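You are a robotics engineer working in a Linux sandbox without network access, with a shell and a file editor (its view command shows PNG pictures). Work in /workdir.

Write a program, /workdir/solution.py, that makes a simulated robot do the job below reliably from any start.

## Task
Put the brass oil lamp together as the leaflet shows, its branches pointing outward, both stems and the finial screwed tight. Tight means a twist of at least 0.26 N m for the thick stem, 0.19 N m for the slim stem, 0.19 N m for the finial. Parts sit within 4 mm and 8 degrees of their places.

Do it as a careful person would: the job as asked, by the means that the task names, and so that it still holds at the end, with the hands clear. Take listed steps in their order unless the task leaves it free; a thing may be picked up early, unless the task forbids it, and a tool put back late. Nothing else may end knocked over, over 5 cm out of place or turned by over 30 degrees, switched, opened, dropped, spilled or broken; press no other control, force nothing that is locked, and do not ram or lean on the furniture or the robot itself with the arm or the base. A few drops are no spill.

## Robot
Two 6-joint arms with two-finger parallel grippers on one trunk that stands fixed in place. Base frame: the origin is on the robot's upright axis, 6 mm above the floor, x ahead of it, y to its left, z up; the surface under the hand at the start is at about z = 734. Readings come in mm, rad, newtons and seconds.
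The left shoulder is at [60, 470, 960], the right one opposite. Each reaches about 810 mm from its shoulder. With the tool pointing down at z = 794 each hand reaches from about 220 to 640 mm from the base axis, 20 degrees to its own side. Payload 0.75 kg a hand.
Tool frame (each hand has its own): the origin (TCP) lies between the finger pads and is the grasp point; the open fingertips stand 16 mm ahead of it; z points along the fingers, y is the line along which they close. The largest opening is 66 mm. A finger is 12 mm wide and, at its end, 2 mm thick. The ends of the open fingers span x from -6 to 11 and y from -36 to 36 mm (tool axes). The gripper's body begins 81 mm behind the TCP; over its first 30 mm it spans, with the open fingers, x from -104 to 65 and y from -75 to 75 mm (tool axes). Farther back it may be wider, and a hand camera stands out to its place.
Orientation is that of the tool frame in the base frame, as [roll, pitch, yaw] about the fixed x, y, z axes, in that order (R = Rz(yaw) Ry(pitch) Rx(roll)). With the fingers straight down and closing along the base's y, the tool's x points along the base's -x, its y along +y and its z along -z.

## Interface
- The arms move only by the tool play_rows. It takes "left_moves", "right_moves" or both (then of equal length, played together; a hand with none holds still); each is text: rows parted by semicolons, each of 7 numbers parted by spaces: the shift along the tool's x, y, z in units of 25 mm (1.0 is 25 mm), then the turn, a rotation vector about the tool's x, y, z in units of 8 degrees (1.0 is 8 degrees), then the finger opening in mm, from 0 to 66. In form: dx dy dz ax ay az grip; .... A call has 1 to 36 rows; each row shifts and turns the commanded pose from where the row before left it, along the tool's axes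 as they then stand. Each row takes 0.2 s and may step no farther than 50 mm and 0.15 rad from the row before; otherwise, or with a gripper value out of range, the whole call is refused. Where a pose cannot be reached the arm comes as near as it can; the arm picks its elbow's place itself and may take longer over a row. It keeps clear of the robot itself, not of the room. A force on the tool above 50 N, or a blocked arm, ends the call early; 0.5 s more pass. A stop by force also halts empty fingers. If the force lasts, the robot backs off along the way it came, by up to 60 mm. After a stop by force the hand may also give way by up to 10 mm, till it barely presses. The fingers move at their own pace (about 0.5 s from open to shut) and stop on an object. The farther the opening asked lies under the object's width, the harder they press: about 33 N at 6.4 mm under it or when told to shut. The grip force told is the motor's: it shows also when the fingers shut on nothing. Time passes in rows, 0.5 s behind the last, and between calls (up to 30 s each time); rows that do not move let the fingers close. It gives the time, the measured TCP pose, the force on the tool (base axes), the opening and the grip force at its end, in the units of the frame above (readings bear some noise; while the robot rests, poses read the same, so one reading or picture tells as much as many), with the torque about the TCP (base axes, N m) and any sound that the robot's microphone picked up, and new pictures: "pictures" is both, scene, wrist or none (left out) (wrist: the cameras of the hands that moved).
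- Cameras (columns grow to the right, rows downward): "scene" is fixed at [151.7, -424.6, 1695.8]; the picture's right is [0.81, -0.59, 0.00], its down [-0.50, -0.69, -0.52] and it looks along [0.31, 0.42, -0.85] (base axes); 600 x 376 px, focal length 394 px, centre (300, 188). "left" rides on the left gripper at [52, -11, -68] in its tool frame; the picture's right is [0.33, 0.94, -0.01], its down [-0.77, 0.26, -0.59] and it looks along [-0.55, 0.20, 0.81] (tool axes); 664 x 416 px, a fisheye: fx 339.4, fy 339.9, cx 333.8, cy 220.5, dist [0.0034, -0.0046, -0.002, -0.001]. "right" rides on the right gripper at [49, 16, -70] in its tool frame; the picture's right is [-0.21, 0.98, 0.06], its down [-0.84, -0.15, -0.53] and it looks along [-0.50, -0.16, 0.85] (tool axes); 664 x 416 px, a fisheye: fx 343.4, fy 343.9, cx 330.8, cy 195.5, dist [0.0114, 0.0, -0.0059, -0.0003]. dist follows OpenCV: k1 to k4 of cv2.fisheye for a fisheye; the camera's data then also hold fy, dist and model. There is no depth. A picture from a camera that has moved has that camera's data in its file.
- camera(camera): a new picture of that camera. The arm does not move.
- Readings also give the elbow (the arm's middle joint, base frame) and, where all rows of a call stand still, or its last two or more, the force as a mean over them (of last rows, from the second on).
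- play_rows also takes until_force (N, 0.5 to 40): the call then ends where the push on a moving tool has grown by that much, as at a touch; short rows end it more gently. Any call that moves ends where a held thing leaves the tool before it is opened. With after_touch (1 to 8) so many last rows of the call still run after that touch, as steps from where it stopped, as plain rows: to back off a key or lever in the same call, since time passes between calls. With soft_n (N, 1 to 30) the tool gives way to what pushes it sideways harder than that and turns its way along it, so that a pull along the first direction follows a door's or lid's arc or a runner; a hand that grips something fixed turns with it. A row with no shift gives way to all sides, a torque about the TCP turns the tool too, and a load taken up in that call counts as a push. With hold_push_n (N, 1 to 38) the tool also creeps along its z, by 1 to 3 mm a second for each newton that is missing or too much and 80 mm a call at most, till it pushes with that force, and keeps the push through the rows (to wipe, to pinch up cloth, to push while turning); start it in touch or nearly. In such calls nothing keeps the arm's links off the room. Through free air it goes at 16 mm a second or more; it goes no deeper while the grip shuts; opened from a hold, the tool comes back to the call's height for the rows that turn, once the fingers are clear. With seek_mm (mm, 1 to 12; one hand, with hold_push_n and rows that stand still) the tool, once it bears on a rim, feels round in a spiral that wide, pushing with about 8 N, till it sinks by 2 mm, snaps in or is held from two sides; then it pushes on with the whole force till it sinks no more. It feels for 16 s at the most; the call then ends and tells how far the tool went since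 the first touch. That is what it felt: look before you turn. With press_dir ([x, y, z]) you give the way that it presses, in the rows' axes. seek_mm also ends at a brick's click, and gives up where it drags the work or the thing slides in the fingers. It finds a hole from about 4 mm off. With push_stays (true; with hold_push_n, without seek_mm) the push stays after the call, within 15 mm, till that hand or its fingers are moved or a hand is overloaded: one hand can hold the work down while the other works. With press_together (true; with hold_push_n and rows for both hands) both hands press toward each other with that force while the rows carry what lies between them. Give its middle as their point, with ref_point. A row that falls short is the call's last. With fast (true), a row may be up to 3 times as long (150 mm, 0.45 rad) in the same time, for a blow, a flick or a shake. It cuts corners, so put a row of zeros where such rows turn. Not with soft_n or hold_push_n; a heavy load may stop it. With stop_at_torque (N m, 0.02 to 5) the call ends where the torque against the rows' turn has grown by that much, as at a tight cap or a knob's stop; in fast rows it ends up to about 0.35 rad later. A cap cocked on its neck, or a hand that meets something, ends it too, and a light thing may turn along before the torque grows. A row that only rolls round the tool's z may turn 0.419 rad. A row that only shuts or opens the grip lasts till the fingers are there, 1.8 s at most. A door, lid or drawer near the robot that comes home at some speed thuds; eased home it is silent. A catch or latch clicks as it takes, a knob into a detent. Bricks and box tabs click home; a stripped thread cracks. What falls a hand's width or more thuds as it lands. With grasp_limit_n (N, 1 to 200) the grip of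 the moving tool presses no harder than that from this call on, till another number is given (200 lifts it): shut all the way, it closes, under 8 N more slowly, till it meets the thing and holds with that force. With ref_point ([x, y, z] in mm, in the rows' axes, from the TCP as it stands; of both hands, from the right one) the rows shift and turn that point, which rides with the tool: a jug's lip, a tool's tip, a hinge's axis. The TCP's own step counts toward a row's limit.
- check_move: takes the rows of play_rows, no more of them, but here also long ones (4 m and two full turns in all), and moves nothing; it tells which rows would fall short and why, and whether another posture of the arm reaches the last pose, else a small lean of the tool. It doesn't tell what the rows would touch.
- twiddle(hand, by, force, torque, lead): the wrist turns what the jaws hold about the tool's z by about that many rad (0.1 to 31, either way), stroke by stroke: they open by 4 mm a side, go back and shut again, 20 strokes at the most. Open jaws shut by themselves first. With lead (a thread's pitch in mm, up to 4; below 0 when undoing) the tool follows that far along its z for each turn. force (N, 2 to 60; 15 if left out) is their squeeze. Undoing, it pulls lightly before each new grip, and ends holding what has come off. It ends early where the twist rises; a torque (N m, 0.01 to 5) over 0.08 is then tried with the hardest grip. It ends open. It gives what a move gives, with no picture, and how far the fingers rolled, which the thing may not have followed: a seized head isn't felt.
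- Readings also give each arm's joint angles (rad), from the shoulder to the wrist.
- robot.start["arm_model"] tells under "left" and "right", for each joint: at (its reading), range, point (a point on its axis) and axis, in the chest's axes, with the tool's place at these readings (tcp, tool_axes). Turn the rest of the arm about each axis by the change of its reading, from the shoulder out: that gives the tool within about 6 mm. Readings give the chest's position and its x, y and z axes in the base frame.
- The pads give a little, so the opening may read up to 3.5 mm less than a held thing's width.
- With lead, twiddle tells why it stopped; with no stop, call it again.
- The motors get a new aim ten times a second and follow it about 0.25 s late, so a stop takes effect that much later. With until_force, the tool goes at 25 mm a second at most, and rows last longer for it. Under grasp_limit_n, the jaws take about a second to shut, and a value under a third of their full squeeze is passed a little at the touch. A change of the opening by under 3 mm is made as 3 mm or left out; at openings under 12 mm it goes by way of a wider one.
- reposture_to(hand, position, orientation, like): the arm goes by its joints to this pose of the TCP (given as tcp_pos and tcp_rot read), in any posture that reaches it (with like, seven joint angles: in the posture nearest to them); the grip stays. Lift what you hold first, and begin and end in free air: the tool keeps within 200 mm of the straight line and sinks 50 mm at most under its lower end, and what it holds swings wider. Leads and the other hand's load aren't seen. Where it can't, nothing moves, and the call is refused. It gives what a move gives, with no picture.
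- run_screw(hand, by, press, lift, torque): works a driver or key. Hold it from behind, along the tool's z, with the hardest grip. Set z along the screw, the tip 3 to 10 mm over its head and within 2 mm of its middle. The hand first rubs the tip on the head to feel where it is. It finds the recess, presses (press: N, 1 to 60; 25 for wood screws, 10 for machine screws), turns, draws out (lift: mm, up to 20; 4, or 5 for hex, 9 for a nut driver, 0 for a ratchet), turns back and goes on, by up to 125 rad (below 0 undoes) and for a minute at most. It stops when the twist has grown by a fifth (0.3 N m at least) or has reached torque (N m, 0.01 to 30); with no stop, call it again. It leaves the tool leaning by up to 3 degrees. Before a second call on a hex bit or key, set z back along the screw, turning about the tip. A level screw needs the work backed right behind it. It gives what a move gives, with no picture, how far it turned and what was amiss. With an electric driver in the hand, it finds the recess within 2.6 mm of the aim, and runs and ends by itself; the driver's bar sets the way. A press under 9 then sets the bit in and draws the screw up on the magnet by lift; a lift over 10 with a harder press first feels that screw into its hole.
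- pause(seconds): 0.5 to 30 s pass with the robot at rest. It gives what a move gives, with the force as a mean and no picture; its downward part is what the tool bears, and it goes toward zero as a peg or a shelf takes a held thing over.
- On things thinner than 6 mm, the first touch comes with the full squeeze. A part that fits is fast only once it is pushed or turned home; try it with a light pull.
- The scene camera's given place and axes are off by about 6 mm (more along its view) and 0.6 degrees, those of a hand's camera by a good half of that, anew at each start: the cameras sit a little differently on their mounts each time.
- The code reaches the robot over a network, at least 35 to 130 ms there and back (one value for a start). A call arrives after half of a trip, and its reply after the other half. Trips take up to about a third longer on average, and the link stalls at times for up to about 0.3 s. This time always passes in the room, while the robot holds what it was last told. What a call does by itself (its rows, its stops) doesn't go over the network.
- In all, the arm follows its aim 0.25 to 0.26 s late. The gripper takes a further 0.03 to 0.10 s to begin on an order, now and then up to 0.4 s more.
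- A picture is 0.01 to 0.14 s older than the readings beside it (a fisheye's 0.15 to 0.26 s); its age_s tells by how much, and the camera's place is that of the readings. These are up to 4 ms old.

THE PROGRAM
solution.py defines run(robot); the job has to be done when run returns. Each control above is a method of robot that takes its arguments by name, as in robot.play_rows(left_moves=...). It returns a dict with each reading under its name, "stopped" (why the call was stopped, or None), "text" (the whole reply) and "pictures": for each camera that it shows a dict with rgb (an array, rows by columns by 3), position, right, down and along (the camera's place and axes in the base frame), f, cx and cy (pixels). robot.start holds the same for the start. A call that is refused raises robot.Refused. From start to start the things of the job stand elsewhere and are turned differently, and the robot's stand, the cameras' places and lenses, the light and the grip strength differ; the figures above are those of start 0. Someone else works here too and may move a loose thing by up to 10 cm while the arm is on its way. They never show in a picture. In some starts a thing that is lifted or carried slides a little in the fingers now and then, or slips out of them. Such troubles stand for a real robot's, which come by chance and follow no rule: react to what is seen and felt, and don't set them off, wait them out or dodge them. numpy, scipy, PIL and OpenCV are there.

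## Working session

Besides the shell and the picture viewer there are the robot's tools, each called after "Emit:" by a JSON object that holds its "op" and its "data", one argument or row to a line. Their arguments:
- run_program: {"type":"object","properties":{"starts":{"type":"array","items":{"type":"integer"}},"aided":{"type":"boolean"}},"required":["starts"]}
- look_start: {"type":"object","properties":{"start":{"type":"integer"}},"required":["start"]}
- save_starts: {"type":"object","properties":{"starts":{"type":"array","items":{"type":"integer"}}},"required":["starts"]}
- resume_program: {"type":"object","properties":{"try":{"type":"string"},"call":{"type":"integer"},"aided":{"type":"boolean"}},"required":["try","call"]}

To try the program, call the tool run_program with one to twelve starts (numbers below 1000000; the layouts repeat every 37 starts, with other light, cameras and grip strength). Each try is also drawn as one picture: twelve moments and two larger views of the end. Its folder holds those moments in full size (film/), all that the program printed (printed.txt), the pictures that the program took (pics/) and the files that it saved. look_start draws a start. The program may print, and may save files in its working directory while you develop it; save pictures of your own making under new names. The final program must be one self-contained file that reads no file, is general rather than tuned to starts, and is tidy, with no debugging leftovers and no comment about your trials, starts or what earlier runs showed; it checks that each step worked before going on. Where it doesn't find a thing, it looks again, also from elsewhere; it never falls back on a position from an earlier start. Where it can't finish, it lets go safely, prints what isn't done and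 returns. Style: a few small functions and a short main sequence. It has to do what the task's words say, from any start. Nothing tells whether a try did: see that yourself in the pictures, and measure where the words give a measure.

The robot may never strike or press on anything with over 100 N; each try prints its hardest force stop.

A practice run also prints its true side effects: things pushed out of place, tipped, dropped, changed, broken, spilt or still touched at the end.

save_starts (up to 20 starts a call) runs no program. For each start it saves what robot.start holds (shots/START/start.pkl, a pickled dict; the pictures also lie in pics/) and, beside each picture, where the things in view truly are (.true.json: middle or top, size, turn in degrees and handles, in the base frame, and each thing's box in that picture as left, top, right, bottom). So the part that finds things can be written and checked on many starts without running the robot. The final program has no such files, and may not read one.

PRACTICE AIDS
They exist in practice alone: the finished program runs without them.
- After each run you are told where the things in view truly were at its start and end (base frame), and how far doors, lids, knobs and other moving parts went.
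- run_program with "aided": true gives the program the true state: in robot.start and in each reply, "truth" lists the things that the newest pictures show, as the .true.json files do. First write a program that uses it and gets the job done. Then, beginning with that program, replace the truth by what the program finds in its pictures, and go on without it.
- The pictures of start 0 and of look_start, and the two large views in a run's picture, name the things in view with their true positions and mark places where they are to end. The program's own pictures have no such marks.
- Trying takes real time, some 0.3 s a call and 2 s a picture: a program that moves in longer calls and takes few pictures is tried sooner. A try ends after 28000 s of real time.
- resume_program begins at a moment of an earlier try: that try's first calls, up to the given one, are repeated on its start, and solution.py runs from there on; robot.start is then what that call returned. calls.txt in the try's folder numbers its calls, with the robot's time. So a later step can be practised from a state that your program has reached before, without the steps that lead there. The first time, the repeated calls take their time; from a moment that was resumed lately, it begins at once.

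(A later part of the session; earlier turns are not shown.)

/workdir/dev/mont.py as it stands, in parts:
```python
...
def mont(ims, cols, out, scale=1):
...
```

```bash
cd /workdir; cat > dev/truth.py <<'E'
import json,glob,os
def things(i):
    out={}
    for c in ('scene','left','right'):
        for o in json.load(open(f'/workdir/shots/{i}/pics/000_{c}.true.json'))['things']:
            out[(o['name'],tuple(o['centre']))]=o
    return list(out.values())
E
python3 -c "
import sys,os; sys.path.insert(0,'dev')
from truth import *
S=sorted(int(s) for s in os.listdir('shots'))
for n in ['lamp foot','drip dish','lamp hub','spouted oil dish','thick stem','slim stem','finial','lamp branch','oil cup']:
  print(n)
  for i in S:
    print(i,' | '.join('%d %d %d y%d t%d'%(*o['centre'],o['yaw'],o['tilt'])+(' s%s z%s'%(o['size'],o['foot_top_z']) if n=='lamp foot' else '') for o in things(i) if o['name']==n), end=' ;; ' if n not in('lamp foot','lamp branch','oil cup') else '\n')
  print()
print({o['name'] for i in S for o in things(i)})
"; python3 -c "import mujoco" ; pip list 2>/dev/null; which gcc g++ cc
```

```text
lamp foot
0 482 23 766 y-68 t0 s[136.0, 136.0, 64.0] z[734.0, 798.0]
1 564 -11 777 y11 t0 s[138.0, 138.0, 65.0] z[745.0, 810.0]
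2 521 -46 769 y152 t0 s[126.0, 126.0, 59.0] z[739.0, 798.0]
3 446 85 776 y133 t0 s[137.0, 137.0, 64.0] z[743.0, 808.0]
4 464 30 769 y153 t0 s[134.0, 134.0, 63.0] z[737.0, 800.0]
5 514 -37 770 y32 t0 s[137.0, 137.0, 64.0] z[738.0, 803.0]
6 522 -104 773 y140 t0 s[130.0, 130.0, 61.0] z[742.0, 803.0]
7 439 56 780 y-134 t0 s[131.0, 131.0, 61.0] z[749.0, 810.0]
8 488 43 760 y25 t0 s[124.0, 124.0, 58.0] z[731.0, 789.0]
9 623 -134 777 y-43 t0 s[131.0, 131.0, 62.0] z[746.0, 807.0]
10 497 76 771 y170 t0 s[125.0, 125.0, 59.0] z[742.0, 801.0]
11 500 12 776 y-88 t0 s[138.0, 138.0, 65.0] z[744.0, 809.0]
12 375 68 762 y180 t0 s[123.0, 123.0, 58.0] z[733.0, 790.0]
13 563 2 761 y144 t0 s[128.0, 128.0, 60.0] z[731.0, 791.0]
14 625 108 769 y45 t0 s[136.0, 136.0, 64.0] z[737.0, 801.0]
15 449 119 770 y102 t0 s[138.0, 138.0, 65.0] z[737.0, 802.0]
16 561 -2 775 y-47 t0 s[123.0, 123.0, 58.0] z[746.0, 803.0]
17 562 -14 770 y-135 t0 s[127.0, 127.0, 60.0] z[740.0, 800.0]
18 438 -121 771 y54 t0 s[133.0, 133.0, 62.0] z[740.0, 802.0]
19 566 33 764 y-170 t0 s[133.0, 133.0, 62.0] z[732.0, 795.0]
20 629 -132 767 y-145 t0 s[129.0, 129.0, 60.0] z[737.0, 797.0]
21 538 -50 766 y-34 t0 s[131.0, 131.0, 62.0] z[735.0, 797.0]
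22 573 -86 773 y102 t0 s[121.0, 121.0, 57.0] z[745.0, 801.0]
23 413 -139 767 y51 t0 s[128.0, 128.0, 60.0] z[737.0, 797.0]
24 549 -119 763 y-14 t0 s[127.0, 127.0, 60.0] z[733.0, 792.0]

drip dish
0 561 451 757 y36 t0 ;; 1 515 240 767 y100 t0 ;; 2 549 447 759 y134 t15 ;; 3 633 389 766 y-57 t0 ;; 4 593 -185 759 y114 t0 ;; 5 407 -420 760 y43 t0 ;; 6 711 338 758 y-92 t10 ;; 7 590 407 770 y44 t0 ;; 8 594 411 751 y-89 t0 ;; 9 703 240 766 y-97 t16 ;; 10 605 468 762 y-15 t0 ;; 11 569 369 766 y71 t0 ;; 12 632 377 750 y180 t13 ;; 13 641 397 752 y95 t0 ;; 14 643 488 759 y32 t0 ;; 15 519 489 760 y-53 t0 ;; 16 641 360 766 y86 t0 ;; 17 606 449 761 y-107 t0 ;; 18 542 259 761 y3 t0 ;; 19 660 470 754 y-114 t0 ;; 20 686 347 754 y87 t11 ;; 21 631 365 757 y134 t0 ;; 22 675 349 759 y161 t9 ;; 23 484 282 758 y-167 t0 ;; 24 565 272 753 y56 t0 ;; 
lamp hub
0 417 498 759 y-95 t0 ;; 1 646 365 770 y-82 t0 ;; 2 438 269 762 y48 t0 ;; 3 549 444 768 y-61 t0 ;; 4 475 -345 761 y-112 t0 ;; 5 630 -386 763 y-93 t0 ;; 6 717 221 754 y166 t0 ;; 7 451 354 772 y-134 t0 ;; 8 497 294 753 y106 t0 ;; 9 500 134 770 y-27 t0 ;; 10 476 467 764 y164 t0 ;; 11 459 275 769 y-177 t0 ;; 12 427 380 755 y-59 t0 ;; 13 397 371 754 y-175 t0 ;; 14 355 436 761 y-138 t0 ;; 15 408 497 762 y-109 t0 ;; 16 478 224 768 y155 t0 ;; 17 497 391 763 y-161 t0 ;; 18 406 147 764 y31 t0 ;; 19 481 487 756 y92 t0 ;; 20 474 301 760 y150 t0 ;; 21 482 264 759 y-170 t0 ;; 22 361 340 767 y175 t0 ;; 23 348 159 760 y-46 t0 ;; 24 454 260 756 y-13 t0 ;; 
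spouted oil dish
0 569 333 757 y-70 t0 ;; 1 347 302 767 y-3 t0 ;; 2 548 231 760 y-27 t0 ;; 3 564 248 766 y-1 t0 ;; 4 610 -319 759 y-149 t0 ;; 5 421 -269 760 y168 t0 ;; 6 588 211 763 y-112 t0 ;; 7 558 267 770 y-55 t0 ;; 8 578 267 751 y34 t0 ;; 9 630 77 767 y28 t0 ;; 10 461 372 762 y154 t0 ;; 11 326 391 766 y-66 t0 ;; 12 565 251 753 y96 t0 ;; 13 636 278 752 y67 t0 ;; 14 581 333 759 y-81 t0 ;; 15 506 346 760 y111 t0 ;; 16 574 181 766 y-109 t0 ;; 17 574 245 761 y-67 t0 ;; 18 558 45 761 y7 t0 ;; 19 656 289 754 y98 t0 ;; 20 623 195 758 y152 t0 ;; 21 664 223 757 y143 t0 ;; 22 579 144 764 y76 t0 ;; 23 630 241 758 y-141 t0 ;; 24 594 163 753 y-66 t0 ;; 
thick stem
0 298 405 765 y165 t90 ;; 1 445 341 776 y14 t90 ;; 2 403 424 768 y-67 t90 ;; 3 373 415 775 y-13 t90 ;; 4 396 -255 768 y-20 t90 ;; 5 333 275 769 y87 t90 ;; 6 494 383 772 y119 t90 ;; 7 350 450 779 y-122 t90 ;; 8 387 382 784 y96 t0 ;; 9 496 238 776 y-137 t90 ;; 10 350 314 770 y120 t90 ;; 11 446 396 775 y-140 t90 ;; 12 533 367 761 y110 t90 ;; 13 478 367 760 y-38 t90 ;; 14 489 462 768 y-91 t90 ;; 15 410 407 769 y130 t90 ;; 16 401 395 762 y51 t90 ;; 17 508 493 769 y161 t90 ;; 18 627 138 770 y42 t90 ;; 19 512 429 763 y77 t90 ;; 20 510 204 766 y91 t90 ;; 21 536 368 765 y-28 t90 ;; 22 374 160 772 y-179 t90 ;; 23 516 142 766 y-42 t90 ;; 24 657 270 750 y-59 t90 ;; 
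slim stem
0 439 349 760 y37 t90 ;; 1 386 375 771 y8 t90 ;; 2 688 220 752 y-26 t90 ;; 3 366 325 769 y-54 t90 ;; 4 504 430 763 y-24 t90 ;; 5 522 -351 764 y-81 t90 ;; 6 443 265 767 y85 t90 ;; 7 462 460 774 y-140 t90 ;; 8 368 327 754 y-85 t90 ;; 9 414 294 771 y174 t90 ;; 10 616 296 758 y80 t102 ;; 11 350 246 770 y-24 t90 ;; 12 532 443 756 y-110 t90 ;; 13 517 296 755 y-155 t90 ;; 14 340 528 750 y153 t90 ;; 15 608 453 755 y133 t102 ;; 16 485 367 769 y-147 t90 ;; 17 433 439 765 y124 t90 ;; 18 420 288 765 y-3 t90 ;; 19 400 397 758 y-102 t90 ;; 20 364 356 761 y-33 t90 ;; 21 415 375 760 y-77 t90 ;; 22 518 377 757 y-121 t90 ;; 23 368 253 761 y-120 t90 ;; 24 345 247 757 y19 t90 ;; 
finial
0 397 276 758 y-60 t100 ;; 1 334 207 769 y-61 t100 ;; 2 348 255 761 y-172 t100 ;; 3 460 247 767 y-29 t100 ;; 4 392 -374 777 y67 t0 ;; 5 343 141 749 y106 t100 ;; 6 484 200 765 y-170 t100 ;; 7 476 246 772 y-7 t100 ;; 8 464 248 752 y-152 t100 ;; 9 539 74 769 y116 t100 ;; 10 451 268 763 y-107 t100 ;; 11 476 219 768 y137 t100 ;; 12 272 247 743 y46 t100 ;; 13 548 207 753 y-8 t100 ;; 14 389 282 751 y116 t88 ;; 15 287 316 761 y178 t100 ;; 16 445 158 771 y-91 t85 ;; 17 403 295 765 y-3 t90 ;; 18 356 58 763 y19 t100 ;; 19 441 268 755 y-18 t100 ;; 20 488 139 759 y66 t100 ;; 21 501 197 758 y-128 t100 ;; 22 428 112 766 y9 t100 ;; 23 530 82 759 y-83 t100 ;; 24 300 90 744 y-6 t100 ;; 
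lamp branch
0 359 -287 752 y5 t79 | 484 -286 753 y-79 t90 | 498 -422 741 y178 t90 | 584 -301 753 y83 t90
1 619 -368 763 y162 t83 | 444 -465 776 y9 t8 | 462 -411 764 y164 t90 | 381 -341 764 y-27 t90
2 314 -329 757 y39 t86 | 342 -445 752 y95 t92 | 427 -447 755 y-65 t90 | 580 -434 752 y-144 t89
3 306 -385 774 y-45 t8 | 430 -396 761 y76 t86 | 566 -399 762 y-142 t83 | 368 -358 763 y-87 t90
4 696 291 756 y-51 t90 | 436 297 754 y-141 t90 | 480 240 756 y93 t90 | 637 352 756 y-83 t90
5 669 -392 765 y-136 t5 | 450 375 769 y-135 t8 | 412 444 755 y94 t90 | 602 -411 769 y110 t8
6 463 -432 780 y171 t4 | 406 -477 759 y-5 t8 | 671 -499 754 y-103 t110 | 665 -415 760 y131 t90
7 365 -376 763 y-179 t56 | 439 -267 767 y-138 t90 | 476 -374 771 y-88 t28 | 302 -292 767 y-141 t90
8 438 -324 748 y-174 t90 | 504 -378 767 y55 t6 | 592 -307 748 y-123 t90 | 640 -343 754 y118 t115
9 467 -408 764 y-168 t90 | 492 -495 786 y96 t0 | 525 -569 772 y73 t5 | 655 -500 764 y86 t90
10 363 -393 766 y61 t5 | 400 -328 759 y125 t90 | 572 -408 758 y-167 t8 | 604 -311 780 y104 t0
11 585 -391 771 y95 t5 | 459 -253 763 y-2 t90 | 658 -345 762 y168 t77 | 661 -407 771 y176 t5
12 315 -306 750 y-167 t90 | 287 -232 747 y-39 t98 | 431 -451 739 y151 t90 | 412 -310 750 y80 t90
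13 574 -512 737 y176 t90 | 432 -421 760 y78 t8 | 383 -351 749 y144 t90 | 499 -359 749 y30 t90
14 488 -332 759 y-141 t20 | 479 -174 756 y11 t90 | 556 -252 756 y12 t90 | 658 -184 756 y-1 t90
15 391 -266 768 y5 t8 | 400 -169 757 y3 t90 | 512 -320 750 y-167 t114 | 586 -283 755 y-63 t90
16 416 -365 761 y156 t90 | 407 -500 762 y-36 t8 | 382 -394 766 y168 t20 | 637 -398 763 y-36 t90
17 301 -348 757 y34 t85 | 316 -226 769 y-74 t8 | 525 -411 756 y-31 t90 | 592 -355 755 y129 t100
18 343 -469 758 y-67 t90 | 310 -433 770 y177 t8 | 417 -601 757 y89 t90 | 583 -540 754 y-103 t71
19 314 -348 750 y65 t82 | 426 -350 773 y85 t0 | 500 -414 762 y-9 t8 | 599 -384 762 y-42 t9
20 488 -429 766 y137 t8 | 399 -466 758 y-120 t114 | 498 -518 766 y169 t8 | 565 -345 755 y16 t90
21 309 -471 752 y-33 t90 | 419 -354 754 y-162 t90 | 364 -359 754 y-147 t90 | 518 -483 752 y129 t85
22 539 -464 762 y-97 t90 | 463 -441 762 y-137 t90 | 454 -547 750 y-14 t90 | 338 -510 765 y-87 t20
23 430 -585 743 y15 t90 | 537 -412 755 y-40 t90 | 320 -475 759 y-123 t114 | 564 -558 762 y46 t5
24 332 -410 751 y171 t90 | 407 -440 761 y35 t8 | 357 -509 749 y-113 t90 | 589 -531 743 y-115 t89

oil cup
0 357 -231 763 y-176 t0 | 448 -210 763 y23 t0 | 522 -144 763 y25 t0 | 587 -180 763 y-43 t0
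1 393 -267 774 y2 t0 | 517 -249 774 y-108 t0 | 531 -361 774 y128 t0 | 628 -438 774 y77 t0
2 333 -256 766 y-174 t0 | 416 -277 766 y-10 t0 | 492 -242 766 y-47 t0 | 545 -354 766 y-121 t0
3 327 -214 772 y-76 t0 | 513 -272 772 y174 t0 | 474 -438 761 y-14 t64 | 480 -183 772 y-42 t0
4 430 394 765 y115 t0 | 554 327 765 y158 t0 | 529 -445 754 y67 t61 | 699 368 765 y-79 t0
5 566 355 767 y167 t0 | 475 312 767 y21 t0 | 371 240 767 y86 t0 | 290 329 767 y-99 t0
6 384 -316 769 y125 t0 | 587 -411 769 y2 t0 | 504 -285 769 y72 t0 | 535 -377 769 y154 t0
7 318 -145 776 y98 t0 | 375 -159 776 y-25 t0 | 468 -153 776 y-61 t0 | 521 -193 776 y-143 t0
8 423 -261 756 y-112 t0 | 502 -242 756 y-49 t0 | 570 -229 756 y-143 t0 | 623 -241 756 y156 t0
9 385 -556 773 y24 t0 | 538 -481 773 y-78 t0 | 385 -458 773 y-68 t0 | 619 -405 773 y148 t0
10 607 -185 768 y-144 t0 | 437 -242 768 y-132 t0 | 541 -165 768 y30 t0 | 548 -240 768 y80 t0
11 567 -209 772 y-30 t0 | 469 -189 772 y23 t0 | 528 -409 772 y-170 t0 | 566 -276 772 y-65 t0
12 285 -435 747 y96 t0 | 475 -310 758 y85 t0 | 558 -453 747 y78 t0 | 556 -208 758 y-1 t0
13 365 -260 758 y152 t0 | 518 -261 758 y-46 t0 | 344 -395 758 y129 t0 | 621 -350 758 y55 t0
14 397 -116 765 y54 t0 | 403 -212 765 y132 t0 | 657 -328 754 y-32 t62 | 526 -94 765 y163 t0
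15 322 -164 766 y-72 t0 | 403 -102 766 y44 t0 | 425 -316 766 y-29 t0 | 513 -126 766 y-60 t0
16 514 -465 771 y-146 t0 | 470 -280 771 y-11 t0 | 589 -318 771 y19 t0 | 653 -326 771 y-135 t0
17 379 -422 755 y-124 t0 | 442 -199 767 y-88 t0 | 447 -430 755 y-56 t0 | 416 -282 767 y-110 t0
18 317 -388 768 y-30 t0 | 396 -404 768 y-120 t0 | 451 -437 768 y-163 t0 | 504 -468 768 y54 t0
19 376 -248 760 y-56 t0 | 446 -180 760 y91 t0 | 495 -215 760 y25 t0 | 595 -283 760 y46 t0
20 397 -387 764 y61 t0 | 462 -334 764 y-56 t0 | 568 -407 764 y-79 t0 | 664 -540 753 y2 t64
21 299 -401 763 y95 t0 | 551 -329 763 y-25 t0 | 486 -313 763 y-33 t0 | 331 -278 763 y-62 t0
22 619 -527 760 y-118 t61 | 483 -353 770 y159 t0 | 371 -331 770 y-143 t0 | 617 -381 770 y-97 t0
23 325 -386 764 y73 t0 | 414 -402 764 y-86 t0 | 489 -363 764 y-30 t0 | 580 -365 764 y54 t0
24 468 -566 749 y-25 t61 | 515 -361 759 y53 t0 | 498 -487 759 y69 t0 | 587 -381 759 y-88 t0

{'finial', 'lamp foot', 'spouted oil dish', 'drip dish', 'lamp branch', 'lamp hub', 'thick stem', 'stem board', 'branch board', 'slim stem', 'oil cup'}which: no gcc in (/usr/local/sbin:/usr/local/bin:/usr/sbin:/usr/bin:/sbin:/bin)
which: no g++ in (/usr/local/sbin:/usr/local/bin:/usr/sbin:/usr/bin:/sbin:/bin)
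which: no cc in (/usr/local/sbin:/usr/local/bin:/usr/sbin:/usr/bin:/sbin:/bin)
```

```bash
cd /workdir; cat dev/base0.py > solution.py; cat >> solution.py <<'E'
def run(robot):
    b=B(robot)
    print([a for a in dir(robot) if not a.startswith('_')])
    n=np.array([0.82,0,-0.57]); up=np.array([0.57,0,0.82]); c=np.array([815,155,857.])
    try:
        b.look('left',c,[0.6,0,-0.8],270,up)
        for dy,du in [(110,70),(-90,70),(-90,-10),(110,-10),(110,-70),(-90,-70)]:
            r=b.look('left',c+[0,dy,0]+du*up,[0.7,0,-0.7],165,up)
        print(r.keys()); print(r['text'])
        b.look('left',[440,380,750],[0,0,-1],330,[1,0,0])
        for p in [(561,451),(569,333),(417,498),(439,349),(397,276),(298,405)]:
            b.look('left',[p[0]+25,p[1],760],[0.3,0,-1],150,[1,0,0])
        b.look('left',[440,380,750],[0,0,-1],330,[1,0,0])
        b.look('right',[482+20,23,770],[0.3,0,-1],180,[1,0,0])
        for p in [(359,-287),(484,-286),(498,-422),(584,-301),(522,-144)]:
            b.look('right',[p[0]+25,p[1],760],[0.3,0,-1],150,[1,0,0])
        r=b.look('right',[470,-280,750],[0,0,-1],330,[1,0,0])
        print(b.last['text'])
    finally: b.save()
E
```

```text
(no output)
```

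Emit:
{"op": "run_program", "data": {
  "starts": [0],
  "aided": true
}}

```text
start 0: the program ran to its end; ended at 36 s after 44 calls; force stops 0; side effects: none; picture: runs/004_start0/film.png
truly, at the start (base frame, mm): lamp foot middle [482.0, 23.0, 766.0], turned -68.0 degrees; drip dish middle [561.0, 451.0, 757.0], turned 36.0 degrees; lamp hub middle [417.0, 498.0, 759.0], turned -95.0 degrees; spouted oil dish middle [569.0, 333.0, 757.0], turned -70.0 degrees; lamp branch middle [359.0, -287.0, 752.0], turned 5.0 degrees; oil cup middle [357.0, -231.0, 763.0], turned -176.0 degrees; lamp branch middle [484.0, -286.0, 753.0], turned -79.0 degrees; oil cup middle [448.0, -210.0, 763.0], turned 23.0 degrees; lamp branch middle [498.0, -422.0, 741.0], turned 178.0 degrees; oil cup middle [522.0, -144.0, 763.0], turned 25.0 degrees; lamp branch middle [584.0, -301.0, 753.0], turned 83.0 degrees; oil cup middle [587.0, -180.0, 763.0], turned -43.0 degrees; thick stem middle [298.0, 405.0, 765.0], turned 165.0 degrees; slim stem middle [439.0, 349.0, 760.0], turned 37.0 degrees; finial middle [397.0, 276.0, 758.0], turned -60.0 degrees; stem board middle [439.0, 381.0, 746.0], turned -92.0 degrees
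truly, at the end (base frame, mm): lamp foot middle [482.0, 23.0, 766.0], turned -68.0 degrees; drip dish middle [561.0, 451.0, 757.0], turned 36.0 degrees; lamp hub middle [417.0, 498.0, 759.0], turned -95.0 degrees; spouted oil dish middle [569.0, 333.0, 757.0], turned -70.0 degrees; lamp branch middle [359.0, -287.0, 752.0], turned 5.0 degrees; oil cup middle [357.0, -231.0, 763.0], turned -176.0 degrees; lamp branch middle [484.0, -286.0, 753.0], turned -79.0 degrees; oil cup middle [448.0, -210.0, 763.0], turned 23.0 degrees; lamp branch middle [498.0, -422.0, 741.0], turned 178.0 degrees; oil cup middle [522.0, -144.0, 763.0], turned 25.0 degrees; lamp branch middle [584.0, -301.0, 753.0], turned 83.0 degrees; oil cup middle [587.0, -180.0, 763.0], turned -43.0 degrees; thick stem middle [298.0, 405.0, 765.0], turned 165.0 degrees; slim stem middle [439.0, 349.0, 760.0], turned 37.0 degrees; finial middle [397.0, 276.0, 758.0], turned -60.0 degrees; branch board middle [498.0, -249.0, 755.0], turned -85.0 degrees
 [426.5 488.9 816.2] err [-0.87 -1.73 -4.87] [ 0.81  0.34 -0.49] q [-0.05  0.52  0.    1.73  0.    1.24 -0.38] F [7.3, 0.0, -2.7] t 15.2
left at [447.2 345.5 826.5] err [-2.17  3.87  5.43] [-0.39 -0.45  0.49] q [ 0.27  0.58  0.    1.56  0.09  1.32 -0.12] F [-6.9, 1.8, 1.7] t 16.8
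left at [411.9 269.7 819.6] err [ 4.53  1.07 -1.47] [-0.61 -0.22  0.07] q [0.45 0.58 0.   1.59 0.15 1.27 0.04] F [2.7, -1.9, 1.6] t 18.1
left at [307.1 391.8 820.3] err [-1.27 -5.83 -0.77] [ 0.43  0.53 -0.41] q [ 0.23  0.24  0.    2.2   0.11  1.04 -0.17] F [4.6, -1.7, -2.8] t 19.9
left at [438.2 375.  994.2] err [-5.33  2.37  1.51] [-0.02 -0.6   0.57] q [ 0.18  0.53  0.    1.14  0.14  2.07 -0.13] F [-7.8, 2.5, -0.5] t 22.1
right at [416.8 -30.6 936.7] err [-63.88 -53.69  77.76] [ 2.68 -6.21  5.09] q [0.84 1.06 0.   0.25 0.14 1.91 0.77] F [-3.0, -2.2, 0.5] t 24.2
right at [ 370.8 -283.9  813.7] err [-0.5   3.01 -6.5 ] [-0.35  0.56 -0.14] q [0.44 0.44 0.   1.87 0.2  1.07 0.12] F [5.0, 2.3, -2.8] t 27.0
right at [ 493.3 -286.1  825.2] err [-3.   -0.19  5.  ] [-0.52 -0.15  0.  ] q [0.34 0.72 0.   1.29 0.16 1.36 0.08] F [-6.7, -3.6, 1.1] t 28.6
right at [ 511.5 -420.3  811.9] err [ 1.2   1.61 -8.3 ] [-0.71  0.64  0.16] q [ 0.07  0.72  0.    1.34  0.09  1.35 -0.16] F [6.4, 1.4, -2.9] t 30.3
right at [ 592.8 -306.4  829.5] err [-3.5  -5.49  9.3 ] [ 0.76 -0.75 -0.85] q [0.26 1.21 0.   0.32 0.12 1.84 0.06] F [-7.1, -3.1, 1.3] t 31.9
right at [ 553.2 -197.5  820.5] err [ 18.9  -53.59   0.3 ] [ 0.48 -0.54 -0.15] q [0.45 1.23 0.   0.31 0.16 1.8  0.27] F [-7.6, -2.2, 1.3] t 33.6
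right at [ 474.8 -280.3  981.8] err [-0.33 -0.39 -9.51] [-0.24  0.45  0.51] q [0.33 0.76 0.   0.76 0.28 2.12 0.23] F [11.5, 4.8, 0.6] t 35.6
clock: 35.6
left_tcp_pos: [438.5, 375.1, 994.8]
left_tcp_rot: [-2.89, -0.569, 2.724]
left_contact_force: [-7.8, 1.3, -2.4]
left_wrist_torque: [-0.07, -0.14, -0.03]
left_gripper_width: 65.9
left_gripper_force: 0.0
left_joint angles: [0.183, 0.536, 0.0, 1.136, 0.14, 2.073, -0.131]
left_elbow: [260.8, 433.1, 1188.1]
right_tcp_pos: [474.8, -280.3, 981.8]
right_tcp_rot: [2.954, -0.537, -2.908]
right_contact_force: [11.5, 4.8, 0.6]
right_wrist_torque: [-0.01, -0.08, -0.03]
right_gripper_width: 65.9
right_gripper_force: 0.0
right_joint angles: [0.326, 0.764, 0.0, 0.756, 0.278, 2.124, 0.229]
right_elbow: [296.8, -388.9, 1135.3]
right joints allow a turn about the tool's z of: [2.793, -3.142]
chest position: [0.1, 0.1, 960.0]
chest axes: [[1.0, 0.0, 0.0], [0.0, 1.0, 0.0], [0.0, 0.0, 1.0]]
```

```bash
cd /workdir; ls runs/004_start0 runs/004_start0/pics | tr '\n' ' '; head -c 2500 runs/004_start0/printed.txt; head -5 runs/004_start0/calls.txt | cut -c1-200; python3 - <<'E'
import pickle,sys,cv2
sys.path.insert(0,'dev'); from mont import mont
L=pickle.load(open('runs/004_start0/log.pkl','rb'))
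P=[list(r['pictures'].values())[0]['rgb'][...,::-1] for n,k,r in L if n=='camera']
mont([p[::-1,::-1] for p in P[:7]],2,'tmp/m.png',1.4)
mont(P[7:14],2,'tmp/m2.png',1.3)
mont(P[15:],2,'tmp/m3.png',1.3)
E
```

```text
runs/004_start0: calls.txt film film.png log.pkl pics printed.txt solution.py  runs/004_start0/pics: 000_left.json 000_left.png 000_right.json 000_right.png 000_scene.json 000_scene.png 002_left.json 002_left.png 004_left.json 004_left.png 006_left.json 006_left.png 008_left.json 008_left.png 011_left.json 011_left.png 013_left.json 013_left.png 015_left.json 015_left.png 017_left.json 017_left.png 020_left.json 020_left.png 022_left.json 022_left.png 024_left.json 024_left.png 027_left.json 027_left.png 029_left.json 029_left.png 031_left.json 031_left.png 034_left.json 034_left.png 036_right.json 036_right.png 038_right.json 038_right.png 041_right.json 041_right.png 043_right.json 043_right.png 045_right.json 045_right.png 047_right.json 047_right.png 050_right.json 050_right.png ['Refused', 'start']
left at [ 532.5  181.3 1003.8] err [-175.71   33.67   -1.48] [ -0.48   1.42 -11.26] q [0.55 0.94 0.   0.24 0.   1.97 0.41] F [-2.6, 1.3, 0.1] t 1.7
left at [ 533.1  182.2 1002.6] err [-269.36  -75.43   30.76] [  1.22   9.41 -10.8 ] q [ 0.55  0.95  0.    0.23 -0.    1.98  0.4 ] F [-3.1, 1.5, 1.3] t 2.5
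left at [ 533.2  182.2 1002.7] err [-269.26  124.57   30.86] [  1.22   9.41 -10.8 ] q [ 0.55  0.95  0.    0.23 -0.    1.98  0.4 ] F [-1.5, 1.9, 1.4] t 3.4
left at [ 534.8  181.7 1000.6] err [-222.06  124.07   94.36] [  1.42   9.1  -10.82] q [ 0.55  0.96  0.    0.21 -0.    1.97  0.39] F [-1.4, -0.8, 0.5] t 4.4
left at [538.4 182.9 994.5] err [-218.46  -74.73   88.26] [  1.41   9.1  -10.93] q [0.54 0.97 0.   0.22 0.   1.96 0.39] F [-0.1, -0.3, -1.1] t 5.2
left at [545.2 186.5 985.8] err [-177.46  -71.13  128.76] [  1.26   9.06 -10.64] q [ 0.53  0.98  0.    0.21 -0.01  1.94  0.37] F [1.1, -2.4, -2.1] t 6.1
left at [546.8 186.2 978.7] err [-175.86  128.57  121.66] [  1.08   9.3  -10.21] q [ 0.53  0.99  0.    0.23 -0.01  1.93  0.37] F [3.6, -2.2, -2.3] t 6.9
dict_keys(['stopped', 'text', 'taken', 'truth', 'pictures'])
taken
left at [446.1 373.8 991.5] err [ 2.57  1.17 -1.19] [ 0.51 -0.76  0.41] q [ 0.18  0.56  0.    1.09  0.15  2.08 -0.13] F [10.2, -2.8, -0.2] t 9.2
left at [568.2 441.6 831.8] err [-3.17 -2.03 10.73] [ 0.27 -0.09  0.17] q [ 0.04  0.97  0.    0.81  0.03  1.7  -0.3 ] F [-12.0, 0.2, 1.0] t 11.4
left at [581.4 325.5 819. ] err [ 2.03 -0.13 -2.07] [-0.62 -0.34  0.47] q [ 0.24  1.23  0.    0.33  0.08  1.9  -0.09] F [-8.5, 0.9, 1.2] t 12.9
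left at [426.5 488.9 816.2] err [-0.87 -1.73 -4.87] [ 0.81  0.34 -0.49] q [-0.05  0.52  0.    1.73  0.    1.24 -0.38] F [7.3, 0.0, -2.7] t 15.2
left at [447.2 345.5 826.5] err [-2.17  3.87  5.43] [-0.39 -0.45  0.49] q [ 0.27  0.58  0.    1.56  0.09  1.32 -0.12] F [-6.9, 1.8, 1.7] t 16.8
left at [411.9 269.7 819.6] err [ 4.53  1.07 -1.47] [-0.61 -0.22  0.07] q [0.45 0.58 0.   1.59 0.15 1.27 0.04] F [2.7, -1.9, 1.6] t 18.1
left at [307.1 391.8 820.3] err [-1.27 -5.83 -0.77] [ 0.43  0.53 -0.41] q [ 0.23  0.24  0.    2.2   0.11  1.04 -0.17] F [4.6, -1.7, -2.8] t 19.9
left at [438.2 375.  994.2] err [-5.33  2.37  1.51] [-0.02 -0.6   0.57] q [ 0.18  0.53  0.    1.14  0.14  2.07 -0.13] F [-7.8, 2.5, -0.5] t 22.1
right at [416.8 -30.6 936.7] err [-63.88 -53.69  77.76] [ 2.68 -6.21  5.09] q [0.84 1.06 0.   0.25 0.14 1.91 0.77] F [-3.0, -2.2, 0.5] t 24.2
right at [ 370.8 -283.9  813.7] err [-0.5   3.01 -6.5 1 1.7 s play_rows
2 1.7 s camera
3 2.5 s play_rows
4 2.6 s camera
5 3.4 s play_rows
```

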